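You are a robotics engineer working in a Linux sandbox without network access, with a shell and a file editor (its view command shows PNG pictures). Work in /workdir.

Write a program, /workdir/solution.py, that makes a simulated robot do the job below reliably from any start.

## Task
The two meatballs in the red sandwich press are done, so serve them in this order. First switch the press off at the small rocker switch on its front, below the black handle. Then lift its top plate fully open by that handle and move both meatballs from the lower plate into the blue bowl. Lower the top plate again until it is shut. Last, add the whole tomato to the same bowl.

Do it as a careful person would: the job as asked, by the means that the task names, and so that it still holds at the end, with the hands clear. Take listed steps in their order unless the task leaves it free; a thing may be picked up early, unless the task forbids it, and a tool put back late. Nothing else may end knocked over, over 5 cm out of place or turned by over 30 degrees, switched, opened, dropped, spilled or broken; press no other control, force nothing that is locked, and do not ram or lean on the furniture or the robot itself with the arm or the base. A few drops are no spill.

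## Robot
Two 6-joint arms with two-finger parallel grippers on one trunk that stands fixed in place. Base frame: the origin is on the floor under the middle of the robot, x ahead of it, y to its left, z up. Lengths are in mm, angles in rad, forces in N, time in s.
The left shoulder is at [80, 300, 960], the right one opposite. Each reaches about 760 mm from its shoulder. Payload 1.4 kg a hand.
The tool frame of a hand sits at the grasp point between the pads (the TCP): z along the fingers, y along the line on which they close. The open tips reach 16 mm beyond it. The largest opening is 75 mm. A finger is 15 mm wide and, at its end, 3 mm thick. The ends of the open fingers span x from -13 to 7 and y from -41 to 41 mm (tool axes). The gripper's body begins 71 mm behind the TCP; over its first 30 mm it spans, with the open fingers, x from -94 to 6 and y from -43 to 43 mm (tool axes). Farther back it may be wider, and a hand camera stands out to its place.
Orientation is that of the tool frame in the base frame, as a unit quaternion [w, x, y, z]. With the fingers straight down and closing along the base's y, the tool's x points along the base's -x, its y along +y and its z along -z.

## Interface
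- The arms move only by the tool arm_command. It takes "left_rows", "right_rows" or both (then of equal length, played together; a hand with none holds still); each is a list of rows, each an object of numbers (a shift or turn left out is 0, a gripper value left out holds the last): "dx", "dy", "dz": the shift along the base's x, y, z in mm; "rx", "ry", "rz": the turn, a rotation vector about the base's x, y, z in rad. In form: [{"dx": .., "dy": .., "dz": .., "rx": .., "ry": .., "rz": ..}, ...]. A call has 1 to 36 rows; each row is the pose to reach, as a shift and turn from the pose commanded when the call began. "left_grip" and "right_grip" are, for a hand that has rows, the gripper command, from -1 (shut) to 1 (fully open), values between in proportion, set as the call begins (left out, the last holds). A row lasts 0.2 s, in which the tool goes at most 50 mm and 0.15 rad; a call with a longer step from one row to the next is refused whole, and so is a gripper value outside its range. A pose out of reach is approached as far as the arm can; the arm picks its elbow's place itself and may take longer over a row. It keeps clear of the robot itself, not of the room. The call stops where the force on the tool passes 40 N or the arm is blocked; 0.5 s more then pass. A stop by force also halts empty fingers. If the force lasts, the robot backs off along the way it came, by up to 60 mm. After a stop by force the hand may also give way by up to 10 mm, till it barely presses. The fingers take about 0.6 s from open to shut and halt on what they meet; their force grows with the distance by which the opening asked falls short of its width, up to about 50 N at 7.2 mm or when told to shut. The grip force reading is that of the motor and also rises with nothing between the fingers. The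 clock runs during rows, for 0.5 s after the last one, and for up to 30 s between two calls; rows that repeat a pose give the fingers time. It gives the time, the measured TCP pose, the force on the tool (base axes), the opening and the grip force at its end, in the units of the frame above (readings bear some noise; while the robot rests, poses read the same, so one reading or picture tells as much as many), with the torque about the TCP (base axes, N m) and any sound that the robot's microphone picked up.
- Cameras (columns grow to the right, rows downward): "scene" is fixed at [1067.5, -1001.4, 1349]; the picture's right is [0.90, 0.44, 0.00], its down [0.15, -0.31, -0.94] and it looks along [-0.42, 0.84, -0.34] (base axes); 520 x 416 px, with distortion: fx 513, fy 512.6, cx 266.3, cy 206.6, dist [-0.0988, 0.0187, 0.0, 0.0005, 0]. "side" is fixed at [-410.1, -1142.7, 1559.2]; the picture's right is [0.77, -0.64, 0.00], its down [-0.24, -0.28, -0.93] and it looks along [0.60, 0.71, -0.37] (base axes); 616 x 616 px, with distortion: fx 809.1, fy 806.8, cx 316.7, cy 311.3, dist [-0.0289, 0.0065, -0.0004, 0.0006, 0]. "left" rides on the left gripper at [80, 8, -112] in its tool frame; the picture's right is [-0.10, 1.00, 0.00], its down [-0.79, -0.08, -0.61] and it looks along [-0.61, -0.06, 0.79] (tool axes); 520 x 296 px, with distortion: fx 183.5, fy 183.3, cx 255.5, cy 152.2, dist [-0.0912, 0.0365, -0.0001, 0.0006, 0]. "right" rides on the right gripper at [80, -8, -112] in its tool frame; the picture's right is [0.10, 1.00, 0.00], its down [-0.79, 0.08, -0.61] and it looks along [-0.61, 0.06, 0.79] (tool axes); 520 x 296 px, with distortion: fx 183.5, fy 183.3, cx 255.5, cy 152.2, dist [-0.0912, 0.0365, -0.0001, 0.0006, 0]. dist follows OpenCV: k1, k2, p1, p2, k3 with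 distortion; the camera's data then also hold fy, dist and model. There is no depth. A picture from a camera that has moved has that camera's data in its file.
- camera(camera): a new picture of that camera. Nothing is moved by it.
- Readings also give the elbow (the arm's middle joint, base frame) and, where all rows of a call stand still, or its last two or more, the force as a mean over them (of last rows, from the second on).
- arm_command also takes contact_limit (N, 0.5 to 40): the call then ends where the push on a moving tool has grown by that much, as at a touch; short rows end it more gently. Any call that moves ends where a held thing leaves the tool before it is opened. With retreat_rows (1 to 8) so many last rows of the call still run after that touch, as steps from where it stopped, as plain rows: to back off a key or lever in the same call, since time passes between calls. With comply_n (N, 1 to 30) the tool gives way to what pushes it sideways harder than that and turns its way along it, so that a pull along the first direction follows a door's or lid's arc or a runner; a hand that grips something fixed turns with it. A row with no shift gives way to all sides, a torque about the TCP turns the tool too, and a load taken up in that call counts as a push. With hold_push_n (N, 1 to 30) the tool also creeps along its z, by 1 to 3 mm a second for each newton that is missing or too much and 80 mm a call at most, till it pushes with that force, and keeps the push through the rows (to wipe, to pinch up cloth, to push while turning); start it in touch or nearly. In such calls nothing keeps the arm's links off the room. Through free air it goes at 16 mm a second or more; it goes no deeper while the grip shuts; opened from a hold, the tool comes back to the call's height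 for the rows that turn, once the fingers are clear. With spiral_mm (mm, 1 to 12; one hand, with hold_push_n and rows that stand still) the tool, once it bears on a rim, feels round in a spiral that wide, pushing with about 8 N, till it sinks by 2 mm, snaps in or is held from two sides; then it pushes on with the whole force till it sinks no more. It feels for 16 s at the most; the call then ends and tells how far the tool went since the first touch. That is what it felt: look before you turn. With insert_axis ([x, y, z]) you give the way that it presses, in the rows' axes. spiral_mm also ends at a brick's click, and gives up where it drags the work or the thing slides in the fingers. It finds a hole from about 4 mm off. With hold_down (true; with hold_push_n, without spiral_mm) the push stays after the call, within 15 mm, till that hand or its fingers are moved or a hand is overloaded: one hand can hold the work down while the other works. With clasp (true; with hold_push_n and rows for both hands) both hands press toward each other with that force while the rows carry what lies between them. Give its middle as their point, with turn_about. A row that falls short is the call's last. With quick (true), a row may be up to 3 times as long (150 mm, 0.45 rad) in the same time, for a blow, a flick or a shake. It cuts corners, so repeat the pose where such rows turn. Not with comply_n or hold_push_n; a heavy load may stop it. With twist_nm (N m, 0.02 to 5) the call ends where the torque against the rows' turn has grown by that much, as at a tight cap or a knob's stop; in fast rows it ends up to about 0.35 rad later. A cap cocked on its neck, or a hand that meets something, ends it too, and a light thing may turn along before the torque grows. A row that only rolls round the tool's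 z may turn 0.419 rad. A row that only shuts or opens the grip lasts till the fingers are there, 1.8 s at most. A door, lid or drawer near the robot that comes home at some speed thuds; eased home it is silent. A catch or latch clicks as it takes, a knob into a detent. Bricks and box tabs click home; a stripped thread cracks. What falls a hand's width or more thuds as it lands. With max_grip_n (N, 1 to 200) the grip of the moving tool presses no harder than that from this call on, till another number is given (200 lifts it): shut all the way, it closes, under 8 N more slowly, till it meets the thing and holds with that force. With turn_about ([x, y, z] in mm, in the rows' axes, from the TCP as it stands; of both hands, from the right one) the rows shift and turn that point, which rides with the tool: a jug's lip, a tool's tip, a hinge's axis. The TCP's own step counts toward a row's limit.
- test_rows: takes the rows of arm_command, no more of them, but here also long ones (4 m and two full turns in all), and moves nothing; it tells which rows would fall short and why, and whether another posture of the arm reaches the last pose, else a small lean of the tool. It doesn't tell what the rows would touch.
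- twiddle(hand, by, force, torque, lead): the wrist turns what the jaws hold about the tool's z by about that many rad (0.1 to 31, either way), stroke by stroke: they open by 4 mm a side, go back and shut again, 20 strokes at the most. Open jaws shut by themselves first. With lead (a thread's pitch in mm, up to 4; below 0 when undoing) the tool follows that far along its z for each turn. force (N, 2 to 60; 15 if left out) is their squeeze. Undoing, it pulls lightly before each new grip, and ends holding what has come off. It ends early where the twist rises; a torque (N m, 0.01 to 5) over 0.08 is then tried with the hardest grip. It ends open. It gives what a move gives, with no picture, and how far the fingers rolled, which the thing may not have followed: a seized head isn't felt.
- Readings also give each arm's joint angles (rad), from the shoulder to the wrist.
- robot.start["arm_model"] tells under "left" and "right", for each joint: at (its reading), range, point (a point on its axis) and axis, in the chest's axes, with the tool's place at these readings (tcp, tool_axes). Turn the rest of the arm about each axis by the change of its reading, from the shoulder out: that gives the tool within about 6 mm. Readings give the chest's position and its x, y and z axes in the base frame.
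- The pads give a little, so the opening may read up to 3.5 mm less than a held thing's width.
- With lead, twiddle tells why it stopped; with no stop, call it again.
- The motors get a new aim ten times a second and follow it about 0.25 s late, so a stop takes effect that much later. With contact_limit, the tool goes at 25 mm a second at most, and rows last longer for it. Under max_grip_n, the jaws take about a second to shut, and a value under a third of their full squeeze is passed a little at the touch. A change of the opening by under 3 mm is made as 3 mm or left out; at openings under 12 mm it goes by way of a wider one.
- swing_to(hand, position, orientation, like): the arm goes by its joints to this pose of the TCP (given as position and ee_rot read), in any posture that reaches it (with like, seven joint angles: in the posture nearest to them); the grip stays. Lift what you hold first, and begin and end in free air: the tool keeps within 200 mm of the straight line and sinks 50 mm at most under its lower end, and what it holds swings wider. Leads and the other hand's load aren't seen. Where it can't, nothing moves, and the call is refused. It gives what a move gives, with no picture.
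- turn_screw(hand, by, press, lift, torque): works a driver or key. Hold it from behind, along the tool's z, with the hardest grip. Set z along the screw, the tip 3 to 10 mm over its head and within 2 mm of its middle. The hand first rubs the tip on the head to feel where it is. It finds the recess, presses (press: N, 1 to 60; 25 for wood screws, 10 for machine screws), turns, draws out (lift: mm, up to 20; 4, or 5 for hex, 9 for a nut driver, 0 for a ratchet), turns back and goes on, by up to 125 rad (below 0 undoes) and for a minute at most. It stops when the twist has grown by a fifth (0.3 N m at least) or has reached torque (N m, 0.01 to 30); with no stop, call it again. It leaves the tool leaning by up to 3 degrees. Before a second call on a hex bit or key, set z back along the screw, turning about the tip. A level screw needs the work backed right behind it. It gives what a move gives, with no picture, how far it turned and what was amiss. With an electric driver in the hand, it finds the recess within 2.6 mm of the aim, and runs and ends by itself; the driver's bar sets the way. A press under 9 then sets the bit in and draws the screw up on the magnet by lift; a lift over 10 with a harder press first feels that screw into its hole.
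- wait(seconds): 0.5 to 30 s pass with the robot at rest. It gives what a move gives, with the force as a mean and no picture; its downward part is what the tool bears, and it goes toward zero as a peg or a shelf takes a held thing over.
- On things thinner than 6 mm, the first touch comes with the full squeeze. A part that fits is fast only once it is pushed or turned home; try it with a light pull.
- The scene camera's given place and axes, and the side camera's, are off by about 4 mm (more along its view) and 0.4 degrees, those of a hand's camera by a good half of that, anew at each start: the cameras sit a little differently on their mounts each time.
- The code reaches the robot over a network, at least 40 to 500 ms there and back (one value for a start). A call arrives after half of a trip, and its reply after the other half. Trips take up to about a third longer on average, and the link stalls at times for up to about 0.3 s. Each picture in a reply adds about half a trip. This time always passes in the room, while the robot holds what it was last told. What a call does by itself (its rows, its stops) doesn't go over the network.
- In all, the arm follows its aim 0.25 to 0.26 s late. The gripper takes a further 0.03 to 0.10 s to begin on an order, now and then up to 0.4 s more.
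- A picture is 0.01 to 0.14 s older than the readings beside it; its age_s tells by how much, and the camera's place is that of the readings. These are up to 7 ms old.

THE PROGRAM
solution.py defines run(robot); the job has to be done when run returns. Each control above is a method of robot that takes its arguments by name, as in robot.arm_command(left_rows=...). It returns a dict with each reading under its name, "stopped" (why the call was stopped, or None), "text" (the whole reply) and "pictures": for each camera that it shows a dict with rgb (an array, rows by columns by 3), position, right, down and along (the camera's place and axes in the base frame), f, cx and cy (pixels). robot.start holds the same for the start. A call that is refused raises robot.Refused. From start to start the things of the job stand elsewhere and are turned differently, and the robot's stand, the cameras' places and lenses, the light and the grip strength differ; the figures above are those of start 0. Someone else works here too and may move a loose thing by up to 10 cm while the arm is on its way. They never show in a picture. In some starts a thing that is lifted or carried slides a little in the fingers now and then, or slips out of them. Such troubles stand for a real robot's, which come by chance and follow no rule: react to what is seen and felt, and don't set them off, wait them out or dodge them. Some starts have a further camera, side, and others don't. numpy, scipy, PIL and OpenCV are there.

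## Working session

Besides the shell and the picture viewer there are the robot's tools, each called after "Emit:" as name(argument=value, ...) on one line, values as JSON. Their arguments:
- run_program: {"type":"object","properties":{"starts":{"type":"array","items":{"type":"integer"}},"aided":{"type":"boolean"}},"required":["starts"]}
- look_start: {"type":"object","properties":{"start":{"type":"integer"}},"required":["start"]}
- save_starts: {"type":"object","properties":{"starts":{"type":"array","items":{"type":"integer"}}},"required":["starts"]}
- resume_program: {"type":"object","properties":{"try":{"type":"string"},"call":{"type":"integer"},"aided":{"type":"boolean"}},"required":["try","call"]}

Start 0 reads:
clock: 0.0
left_position: [397.8, 300.7, 886.0]
left_ee_rot: [0.002, 0.0, 1.0, -0.003]
left_contact_force: [0.1, 0.4, -0.2]
left_ft_torque: [-0.03, -0.01, 0.02]
left_grip_width: 74.9
left_finger_force: 0.1
left_joint angles: [-0.003, 0.466, 0.0, 1.625, 1.047, 1.566, -0.003]
left_elbow: [198.2, 301.1, 1196.1]
right_position: [398.8, -299.4, 884.6]
right_ee_rot: [0.003, -0.005, 1.0, -0.003]
right_contact_force: [-0.3, -0.5, -0.6]
right_ft_torque: [0.04, 0.01, 0.0]
right_grip_width: 74.9
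right_finger_force: 0.1
right_joint angles: [0.005, 0.468, 0.0, 1.627, 1.04, 1.578, -0.005]
right_elbow: [198.9, -299.0, 1196.0]
chest position: [-0.2, -0.1, 960.1]
chest axes: [[1.0, 0.0, 0.0], [0.0, 1.0, 0.0], [0.0, 0.0, 1.0]]
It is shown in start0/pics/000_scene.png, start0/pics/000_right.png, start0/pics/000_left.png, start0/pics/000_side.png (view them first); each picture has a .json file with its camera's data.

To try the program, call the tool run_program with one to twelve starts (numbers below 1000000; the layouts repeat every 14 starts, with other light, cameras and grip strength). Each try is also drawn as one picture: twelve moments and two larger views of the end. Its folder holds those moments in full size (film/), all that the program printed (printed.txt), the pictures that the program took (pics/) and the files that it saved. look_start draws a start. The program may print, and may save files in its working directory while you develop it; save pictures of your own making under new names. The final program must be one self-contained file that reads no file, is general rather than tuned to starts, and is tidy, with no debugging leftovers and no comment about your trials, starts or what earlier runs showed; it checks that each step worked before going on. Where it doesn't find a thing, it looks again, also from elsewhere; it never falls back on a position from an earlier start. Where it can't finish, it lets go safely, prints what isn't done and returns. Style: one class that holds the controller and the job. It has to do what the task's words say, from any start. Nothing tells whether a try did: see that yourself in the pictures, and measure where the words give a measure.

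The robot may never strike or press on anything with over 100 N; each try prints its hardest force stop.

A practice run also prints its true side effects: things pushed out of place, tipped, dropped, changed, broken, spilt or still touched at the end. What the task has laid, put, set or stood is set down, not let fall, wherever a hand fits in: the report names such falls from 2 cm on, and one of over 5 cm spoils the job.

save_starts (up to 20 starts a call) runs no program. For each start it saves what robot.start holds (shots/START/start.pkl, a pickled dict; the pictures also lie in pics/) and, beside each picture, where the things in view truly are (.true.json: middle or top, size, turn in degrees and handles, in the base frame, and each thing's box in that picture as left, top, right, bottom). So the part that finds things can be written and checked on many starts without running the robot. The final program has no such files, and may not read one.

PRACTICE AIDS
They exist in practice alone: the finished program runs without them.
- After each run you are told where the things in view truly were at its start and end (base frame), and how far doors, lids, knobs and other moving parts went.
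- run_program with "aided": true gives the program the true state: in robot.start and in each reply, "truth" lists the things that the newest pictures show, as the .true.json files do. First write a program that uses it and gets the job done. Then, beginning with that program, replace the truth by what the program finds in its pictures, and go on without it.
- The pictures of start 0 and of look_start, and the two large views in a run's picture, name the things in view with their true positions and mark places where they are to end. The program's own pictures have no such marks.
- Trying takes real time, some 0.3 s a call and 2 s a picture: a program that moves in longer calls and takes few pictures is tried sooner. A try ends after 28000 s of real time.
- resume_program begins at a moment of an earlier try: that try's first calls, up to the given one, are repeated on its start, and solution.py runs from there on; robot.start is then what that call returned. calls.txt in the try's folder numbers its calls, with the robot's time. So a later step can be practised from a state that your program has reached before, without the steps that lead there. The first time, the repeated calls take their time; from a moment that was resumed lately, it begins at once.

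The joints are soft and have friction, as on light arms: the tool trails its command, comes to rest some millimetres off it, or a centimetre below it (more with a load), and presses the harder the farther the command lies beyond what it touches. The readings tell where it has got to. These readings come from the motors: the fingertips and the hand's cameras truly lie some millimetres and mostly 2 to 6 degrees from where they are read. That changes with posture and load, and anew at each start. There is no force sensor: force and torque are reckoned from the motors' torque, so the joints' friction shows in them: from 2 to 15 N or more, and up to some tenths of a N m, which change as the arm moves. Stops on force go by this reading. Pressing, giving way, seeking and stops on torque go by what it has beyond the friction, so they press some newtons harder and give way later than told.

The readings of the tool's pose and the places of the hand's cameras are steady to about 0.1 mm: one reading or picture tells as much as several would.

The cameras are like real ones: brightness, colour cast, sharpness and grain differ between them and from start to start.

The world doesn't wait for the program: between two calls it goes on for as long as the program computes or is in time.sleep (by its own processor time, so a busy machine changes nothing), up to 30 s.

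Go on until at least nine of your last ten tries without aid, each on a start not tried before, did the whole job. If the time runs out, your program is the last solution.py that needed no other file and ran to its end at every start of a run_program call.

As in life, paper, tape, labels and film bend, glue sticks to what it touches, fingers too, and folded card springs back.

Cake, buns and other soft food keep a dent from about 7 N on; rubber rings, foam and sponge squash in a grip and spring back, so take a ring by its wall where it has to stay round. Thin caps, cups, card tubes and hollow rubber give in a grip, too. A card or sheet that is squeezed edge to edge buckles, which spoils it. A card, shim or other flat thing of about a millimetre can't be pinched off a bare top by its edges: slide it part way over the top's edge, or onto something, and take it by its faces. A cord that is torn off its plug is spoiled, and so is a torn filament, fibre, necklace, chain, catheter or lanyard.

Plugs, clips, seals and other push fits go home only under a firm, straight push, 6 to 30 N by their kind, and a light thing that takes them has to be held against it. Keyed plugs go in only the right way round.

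```bash
cd /workdir; ls -laR . | head -50; cat start0/pics/*.json; nproc; free -g; python3 --version
```

```text
.:
total 16
drwxr-xr-x  4 agent agent 4096 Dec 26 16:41 .
drwxr-xr-x 22 root  root  4096 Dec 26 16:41 ..
drwxr-xr-x  2 agent agent 4096 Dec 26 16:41 pics
drwxr-xr-x  3 agent agent 4096 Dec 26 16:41 start0

./pics:
total 8
drwxr-xr-x 2 agent agent 4096 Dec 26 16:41 .
drwxr-xr-x 4 agent agent 4096 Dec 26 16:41 ..

./start0:
total 12
drwxr-xr-x 3 agent agent 4096 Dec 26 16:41 .
drwxr-xr-x 4 agent agent 4096 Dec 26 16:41 ..
drwxr-xr-x 2 agent agent 4096 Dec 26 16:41 pics

./start0/pics:
total 1344
drwxr-xr-x 2 agent agent   4096 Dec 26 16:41 .
drwxr-xr-x 3 agent agent   4096 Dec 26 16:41 ..
-rw-r--r-- 1 agent agent    275 Jan  1  1970 000_left.json
-rw-r--r-- 1 agent agent 203242 Jan  1  1970 000_left.png
-rw-r--r-- 1 agent agent    276 Jan  1  1970 000_right.json
-rw-r--r-- 1 agent agent 226960 Jan  1  1970 000_right.png
-rw-r--r-- 1 agent agent    270 Jan  1  1970 000_scene.json
-rw-r--r-- 1 agent agent 353121 Jan  1  1970 000_scene.png
-rw-r--r-- 1 agent agent    277 Jan  1  1970 000_side.json
-rw-r--r-- 1 agent agent 558371 Jan  1  1970 000_side.png
{"position": [317.6, 308.9, 997.1], "right": [0.0996, 0.995, -0.0045], "down": [0.7844, -0.0757, 0.6155], "along": [0.6122, -0.0648, -0.7881], "f": 183.5, "cx": 255.5, "cy": 152.2, "fy": 183.3, "dist": [-0.0912, 0.0365, -0.0001, 0.0006, 0], "model": "radial", "age_s": 0.083}{"position": [318.4, -306.7, 996.5], "right": [-0.1063, 0.9943, -0.0078], "down": [0.7815, 0.0884, 0.6176], "along": [0.6148, 0.0596, -0.7864], "f": 183.5, "cx": 255.5, "cy": 152.2, "fy": 183.3, "dist": [-0.0912, 0.0365, -0.0001, 0.0006, 0], "model": "radial", "age_s": 0.087}{"position": [1067.5, -1001.4, 1349.0], "right": [0.8962, 0.4436, 0.0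], "down": [0.1514, -0.3059, -0.94], "along": [-0.417, 0.8424, -0.3413], "f": 513.0, "cx": 266.3, "cy": 206.6, "fy": 512.6, "dist": [-0.0988, 0.0187, 0.0, 0.0005, 0], "model": "radial", "age_s": 0.104}{"position": [-410.1, -1142.7, 1559.2], "right": [0.7667, -0.642, 0.0], "down": [-0.2367, -0.2827, -0.9295], "along": [0.5968, 0.7127, -0.3687], "f": 809.1, "cx": 316.7, "cy": 311.3, "fy": 806.8, "dist": [-0.0289, 0.0065, -0.0004, 0.0006, 0], "model": "radial", "age_s": 0.109}2
               total        used        free      shared  buff/cache   available
Mem:               3           0           3           0           0           3
Swap:              0           0           0
Python 3.13.15
```

View /workdir/start0/pics/000_scene.png

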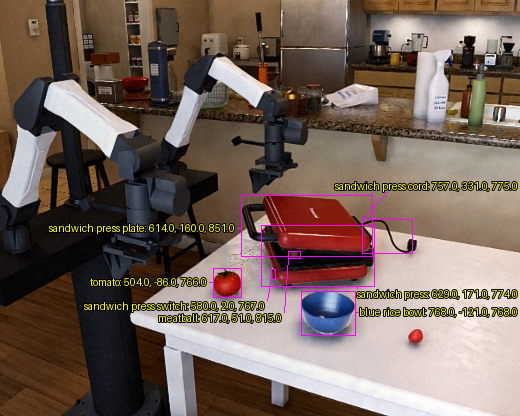

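View /workdir/start0/pics/000_side.png

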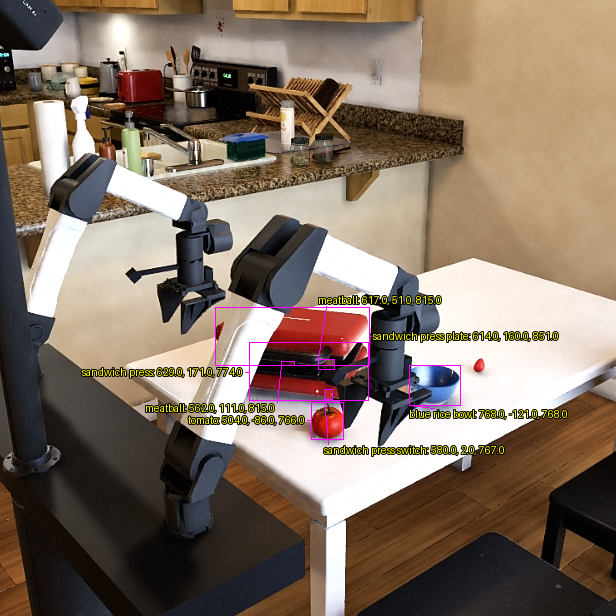

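View /workdir/start0/pics/000_left.png

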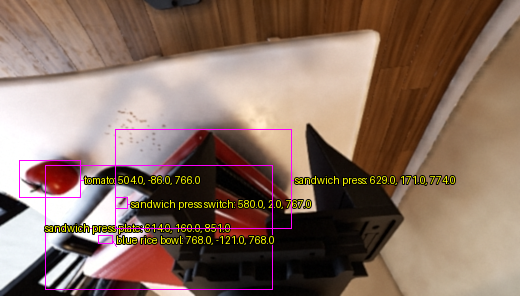

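View /workdir/start0/pics/000_right.png

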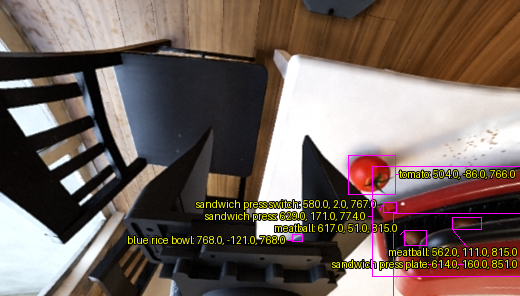

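Emit:
save_starts(starts=[0,1,2,3,4,5,6,7,8,9,10,11,12,13,14,15,16,17,18,19])

```text
shots/0: start.pkl, pics/000_scene.true.json, pics/000_right.true.json, pics/000_left.true.json, pics/000_side.true.json
shots/1: start.pkl, pics/000_scene.true.json, pics/000_right.true.json, pics/000_left.true.json, pics/000_side.true.json
shots/2: start.pkl, pics/000_scene.true.json, pics/000_right.true.json, pics/000_left.true.json, pics/000_side.true.json
shots/3: start.pkl, pics/000_scene.true.json, pics/000_right.true.json, pics/000_left.true.json, pics/000_side.true.json
shots/4: start.pkl, pics/000_scene.true.json, pics/000_right.true.json, pics/000_left.true.json, pics/000_side.true.json
shots/5: start.pkl, pics/000_scene.true.json, pics/000_right.true.json, pics/000_left.true.json, pics/000_side.true.json
shots/6: start.pkl, pics/000_scene.true.json, pics/000_right.true.json, pics/000_left.true.json, pics/000_side.true.json
shots/7: start.pkl, pics/000_scene.true.json, pics/000_right.true.json, pics/000_left.true.json, pics/000_side.true.json
shots/8: start.pkl, pics/000_scene.true.json, pics/000_right.true.json, pics/000_left.true.json, pics/000_side.true.json
shots/9: start.pkl, pics/000_scene.true.json, pics/000_right.true.json, pics/000_left.true.json, pics/000_side.true.json
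shots/10: start.pkl, pics/000_scene.true.json, pics/000_right.true.json, pics/000_left.true.json, pics/000_side.true.json
shots/11: start.pkl, pics/000_scene.true.json, pics/000_right.true.json, pics/000_left.true.json, pics/000_side.true.json
shots/12: start.pkl, pics/000_scene.true.json, pics/000_right.true.json, pics/000_left.true.json, pics/000_side.true.json
shots/13: start.pkl, pics/000_scene.true.json, pics/000_right.true.json, pics/000_left.true.json, pics/000_side.true.json
shots/14: start.pkl, pics/000_scene.true.json, pics/000_right.true.json, pics/000_left.true.json, pics/000_side.true.json
shots/15: start.pkl, pics/000_scene.true.json, pics/000_right.true.json, pics/000_left.true.json, pics/000_side.true.json
shots/16: start.pkl, pics/000_scene.true.json, pics/000_right.true.json, pics/000_left.true.json, pics/000_side.true.json
shots/17: start.pkl, pics/000_scene.true.json, pics/000_right.true.json, pics/000_left.true.json, pics/000_side.true.json
shots/18: start.pkl, pics/000_scene.true.json, pics/000_right.true.json, pics/000_left.true.json, pics/000_side.true.json
shots/19: start.pkl, pics/000_scene.true.json, pics/000_right.true.json, pics/000_left.true.json, pics/000_side.true.json
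```

```bash
cd /workdir; ls shots/0 shots/0/pics; cat shots/0/pics/000_scene.true.json; echo; cat shots/0/pics/000_right.true.json; python3 -c "
import pickle,numpy as np
d=pickle.load(open('shots/0/start.pkl','rb'))
for k,v in d.items():
    if k=='pictures':
        for c,p in v.items(): print(c,{a:(b.shape if hasattr(b,'shape') and b.ndim==3 else b) for a,b in p.items()})
    else: print(k,repr(v))
"; pip list 2>/dev/null
```

```text
shots/0:
pics
start.pkl

shots/0/pics:
000_left.json
000_left.png
000_left.true.json
000_right.json
000_right.png
000_right.true.json
000_scene.json
000_scene.png
000_scene.true.json
000_side.json
000_side.png
000_side.true.json
{"time_s": 0.0, "things": [{"name": "sandwich press switch", "centre": [580.0, 2.0, 767.0], "handles": [[580.0, 2.0, 760.0]], "moves": "turns", "axis": [0.57, -0.82, 0.0], "pivot": [582.0, 3.0, 768.0], "now": 7.0, "shut_open": [-7.0, 7.0], "box": [271, 269, 275, 279]}, {"name": "sandwich press plate", "centre": [614.0, 160.0, 851.0], "handles": [[483.0, 68.0, 864.0]], "moves": "turns", "axis": [-0.57, 0.82, 0.0], "pivot": [726.0, 238.0, 811.0], "now": 7.4, "shut_open": [0.0, 100.0], "box": [241, 195, 372, 256]}, {"name": "meatball", "centre": [617.0, 51.0, 815.0], "size": [34.0, 34.0, 34.0], "yaw": 79.0, "tilt": 0, "foot_top_z": [798.0, 832.0], "box": [288, 251, 300, 258]}, {"name": "blue rice bowl", "centre": [768.0, -121.0, 768.0], "size": [112.0, 112.0, 56.0], "yaw": 94.0, "tilt": 0, "foot_top_z": [740.0, 796.0], "box": [301, 291, 355, 335]}, {"name": "meatball", "centre": [562.0, 111.0, 815.0], "size": [34.0, 34.0, 34.0], "yaw": -88.0, "tilt": 0, "foot_top_z": [798.0, 832.0]}, {"name": "tomato", "centre": [504.0, -86.0, 766.0], "size": [66.0, 66.0, 51.0], "yaw": 19.0, "tilt": 0, "foot_top_z": [740.0, 791.0],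 "box": [213, 268, 241, 297]}, {"name": "sandwich press", "centre": [629.0, 171.0, 774.0], "size": [300.0, 263.0, 67.0], "yaw": -55.0, "tilt": 0, "foot_top_z": [740.0, 807.0], "box": [261, 225, 374, 286]}, {"name": "sandwich press cord", "centre": [757.0, 331.0, 775.0], "corners": [[853.0, 307.0, 755.0], [749.0, 399.0, 791.0], [688.0, 365.0, 775.0], [739.0, 247.0, 754.0]], "top_z": 792.0, "box": [362, 219, 412, 253]}]}
{"time_s": 0.0, "things": [{"name": "sandwich press switch", "centre": [580.0, 2.0, 767.0], "handles": [[580.0, 2.0, 760.0]], "moves": "turns", "axis": [0.57, -0.82, 0.0], "pivot": [582.0, 3.0, 768.0], "now": 7.0, "shut_open": [-7.0, 7.0], "box": [383, 202, 396, 212]}, {"name": "sandwich press plate", "centre": [614.0, 160.0, 851.0], "handles": [[483.0, 68.0, 864.0]], "moves": "turns", "axis": [-0.57, 0.82, 0.0], "pivot": [726.0, 238.0, 811.0], "now": 7.4, "shut_open": [0.0, 100.0], "box": [393, 213, 561, 318]}, {"name": "meatball", "centre": [617.0, 51.0, 815.0], "size": [34.0, 34.0, 34.0], "yaw": 79.0, "tilt": 0, "foot_top_z": [798.0, 832.0], "box": [404, 230, 426, 245]}, {"name": "blue rice bowl", "centre": [768.0, -121.0, 768.0], "size": [112.0, 112.0, 56.0], "yaw": 94.0, "tilt": 0, "foot_top_z": [740.0, 796.0], "box": [292, 234, 302, 241]}, {"name": "meatball", "centre": [562.0, 111.0, 815.0], "size": [34.0, 34.0, 34.0], "yaw": -88.0, "tilt": 0, "foot_top_z": [798.0, 832.0], "box": [452, 217, 481, 229]}, {"name": "tomato", "centre": [504.0, -86.0, 766.0], "size": [66.0, 66.0, 51.0], "yaw": 19.0, "tilt": 0, "foot_top_z": [740.0, 791.0], "box": [348, 155, 395, 194]}, {"name": "sandwich press", "centre": [629.0, 171.0, 774.0], "size": [300.0, 263.0, 67.0], "yaw": -55.0, "tilt": 0, "foot_top_z": [740.0, 807.0], "box": [372, 166, 551, 276]}, {"name": "sandwich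 press cord", "centre": [757.0, 331.0, 775.0], "corners": [[853.0, 307.0, 755.0], [749.0, 399.0, 791.0], [688.0, 365.0, 775.0], [739.0, 247.0, 754.0]], "top_z": 792.0}]}stopped None
text 'clock: 0.0\nleft_position: [397.8, 300.7, 886.0]\nleft_ee_rot: [0.002, 0.0, 1.0, -0.003]\nleft_contact_force: [0.1, 0.4, -0.2]\nleft_ft_torque: [-0.03, -0.01, 0.02]\nleft_grip_width: 74.9\nleft_finger_force: 0.1\nleft_joint angles: [-0.003, 0.466, 0.0, 1.625, 1.047, 1.566, -0.003]\nleft_elbow: [198.2, 301.1, 1196.1]\nright_position: [398.8, -299.4, 884.6]\nright_ee_rot: [0.003, -0.005, 1.0, -0.003]\nright_contact_force: [-0.3, -0.5, -0.6]\nright_ft_torque: [0.04, 0.01, 0.0]\nright_grip_width: 74.9\nright_finger_force: 0.1\nright_joint angles: [0.005, 0.468, 0.0, 1.627, 1.04, 1.578, -0.005]\nright_elbow: [198.9, -299.0, 1196.0]\nchest position: [-0.2, -0.1, 960.1]\nchest axes: [[1.0, 0.0, 0.0], [0.0, 1.0, 0.0], [0.0, 0.0, 1.0]]'
clock 0.0
left_position [397.8, 300.7, 886.0]
left_ee_rot [0.002, 0.0, 1.0, -0.003]
left_contact_force [0.1, 0.4, -0.2]
left_ft_torque [-0.03, -0.01, 0.02]
left_grip_width 74.9
left_finger_force 0.1
left_joint angles [-0.003, 0.466, 0.0, 1.625, 1.047, 1.566, -0.003]
left_elbow [198.2, 301.1, 1196.1]
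right_position [398.8, -299.4, 884.6]
right_ee_rot [0.003, -0.005, 1.0, -0.003]
right_contact_force [-0.3, -0.5, -0.6]
right_ft_torque [0.04, 0.01, 0.0]
right_grip_width 74.9
right_finger_force 0.1
right_joint angles [0.005, 0.468, 0.0, 1.627, 1.04, 1.578, -0.005]
right_elbow [198.9, -299.0, 1196.0]
chest position [-0.2, -0.1, 960.1]
chest axes [[1.0, 0.0, 0.0], [0.0, 1.0, 0.0], [0.0, 0.0, 1.0]]
scene {'position': array([ 1067.5, -1001.4,  1349. ]), 'right': array([0.8962, 0.4436, 0.    ]), 'down': array([ 0.1514, -0.3059, -0.94  ]), 'along': array([-0.417 ,  0.8424, -0.3413]), 'f': 513.0, 'cx': 266.3, 'cy': 206.6, 'fy': 512.6, 'dist': array([-0.0988,  0.0187,  0.    ,  0.0005,  0.    ]), 'model': 'radial', 'age_s': 0.104, 'rgb': (416, 520, 3)}
right {'position': array([ 318.4, -306.7,  996.5]), 'right': array([-0.1063,  0.9943, -0.0078]), 'down': array([0.7815, 0.0884, 0.6176]), 'along': array([ 0.6148,  0.0596, -0.7864]), 'f': 183.5, 'cx': 255.5, 'cy': 152.2, 'fy': 183.3, 'dist': array([-0.0912,  0.0365, -0.0001,  0.0006,  0.    ]), 'model': 'radial', 'age_s': 0.087, 'rgb': (296, 520, 3)}
left {'position': array([317.6, 308.9, 997.1]), 'right': array([ 0.0996,  0.995 , -0.0045]), 'down': array([ 0.7844, -0.0757,  0.6155]), 'along': array([ 0.6122, -0.0648, -0.7881]), 'f': 183.5, 'cx': 255.5, 'cy': 152.2, 'fy': 183.3, 'dist': array([-0.0912,  0.0365, -0.0001,  0.0006,  0.    ]), 'model': 'radial', 'age_s': 0.083, 'rgb': (296, 520, 3)}
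side {'position': array([ -410.1, -1142.7,  1559.2]), 'right': array([ 0.7667, -0.642 ,  0.    ]), 'down': array([-0.2367, -0.2827, -0.9295]), 'along': array([ 0.5968,  0.7127, -0.3687]), 'f': 809.1, 'cx': 316.7, 'cy': 311.3, 'fy': 806.8, 'dist': array([-0.0289,  0.0065, -0.0004,  0.0006,  0.    ]), 'model': 'radial', 'age_s': 0.109, 'rgb': (616, 616, 3)}
arm_model {'left': {'at': [-0.00401, 0.4653, 0.0, 1.6256, 1.0472, 1.56504, -0.00436], 'range': [[-2.58309, 3.01942], [-1.53589, 2.05949], [0.0, 0.0], [0.03491, 3.05433], [-1.53589, 1.53589], [0.03491, 3.10669], [-2.05949, 2.05949]], 'point': [[60.0, 300.0, -40.9], [80.0, 300.1, 0.0], [80.0, 300.1, 0.0], [198.4, 300.5, 235.9], [440.9, 301.5, 166.3], [480.6, 301.7, 92.4], [441.3, 301.3, 57.0]], 'axis': [[0.0, 0.0, -1.0], [-0.0039, 1.0, 0.0], [0.0, 0.0, 0.0], [-0.0039, 1.0, 0.0], [-0.0039, 1.0, 0.0], [1.0, 0.0039, 0.0036], [-0.0037, 0.0057, 1.0]], 'slides': [False, False, False, False, False, False, False], 'tcp': [397.7, 300.6, -74.2], 'tool_axes': [[-1.0, 0.0004, -0.0037], [0.0004, 1.0, -0.0057], [0.0037, -0.0057, -1.0]]}, 'right': {'at': [0.00593, 0.46688, 0.0, 1.62734, 1.04004, 1.5783, -0.00471], 'range': [[-2.58309, 3.01942], [-1.53589, 2.05949], [0.0, 0.0], [0.03491, 3.05433], [-1.53589, 1.53589], [0.03491, 3.10669], [-2.05949, 2.05949]], 'point': [[60.0, -300.0, -40.9], [80.0, -299.9, 0.0], [80.0, -299.9, 0.0], [198.8, -299.1, 235.7], [441.0, -297.7, 165.2], [481.1, -297.5, 91.5], [441.8, -298.0, 55.9]], 'axis': [[0.0, 0.0, 1.0], [-0.006, 1.0, 0.0], [0.0, 0.0, 0.0], [-0.006, 1.0, 0.0], [-0.006, 1.0, 0.0], [-1.0, -0.006, -0.0074], [0.0074, -0.0075, -0.9999]], 'slides': [False, False, False, False, False, False, False], 'tcp': [398.8, -299.4, -75.4], 'tool_axes': [[-0.9999, -0.0107, -0.0073], [-0.0107, 0.9999, -0.0076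], [0.0074, -0.0075, -0.9999]]}}
```

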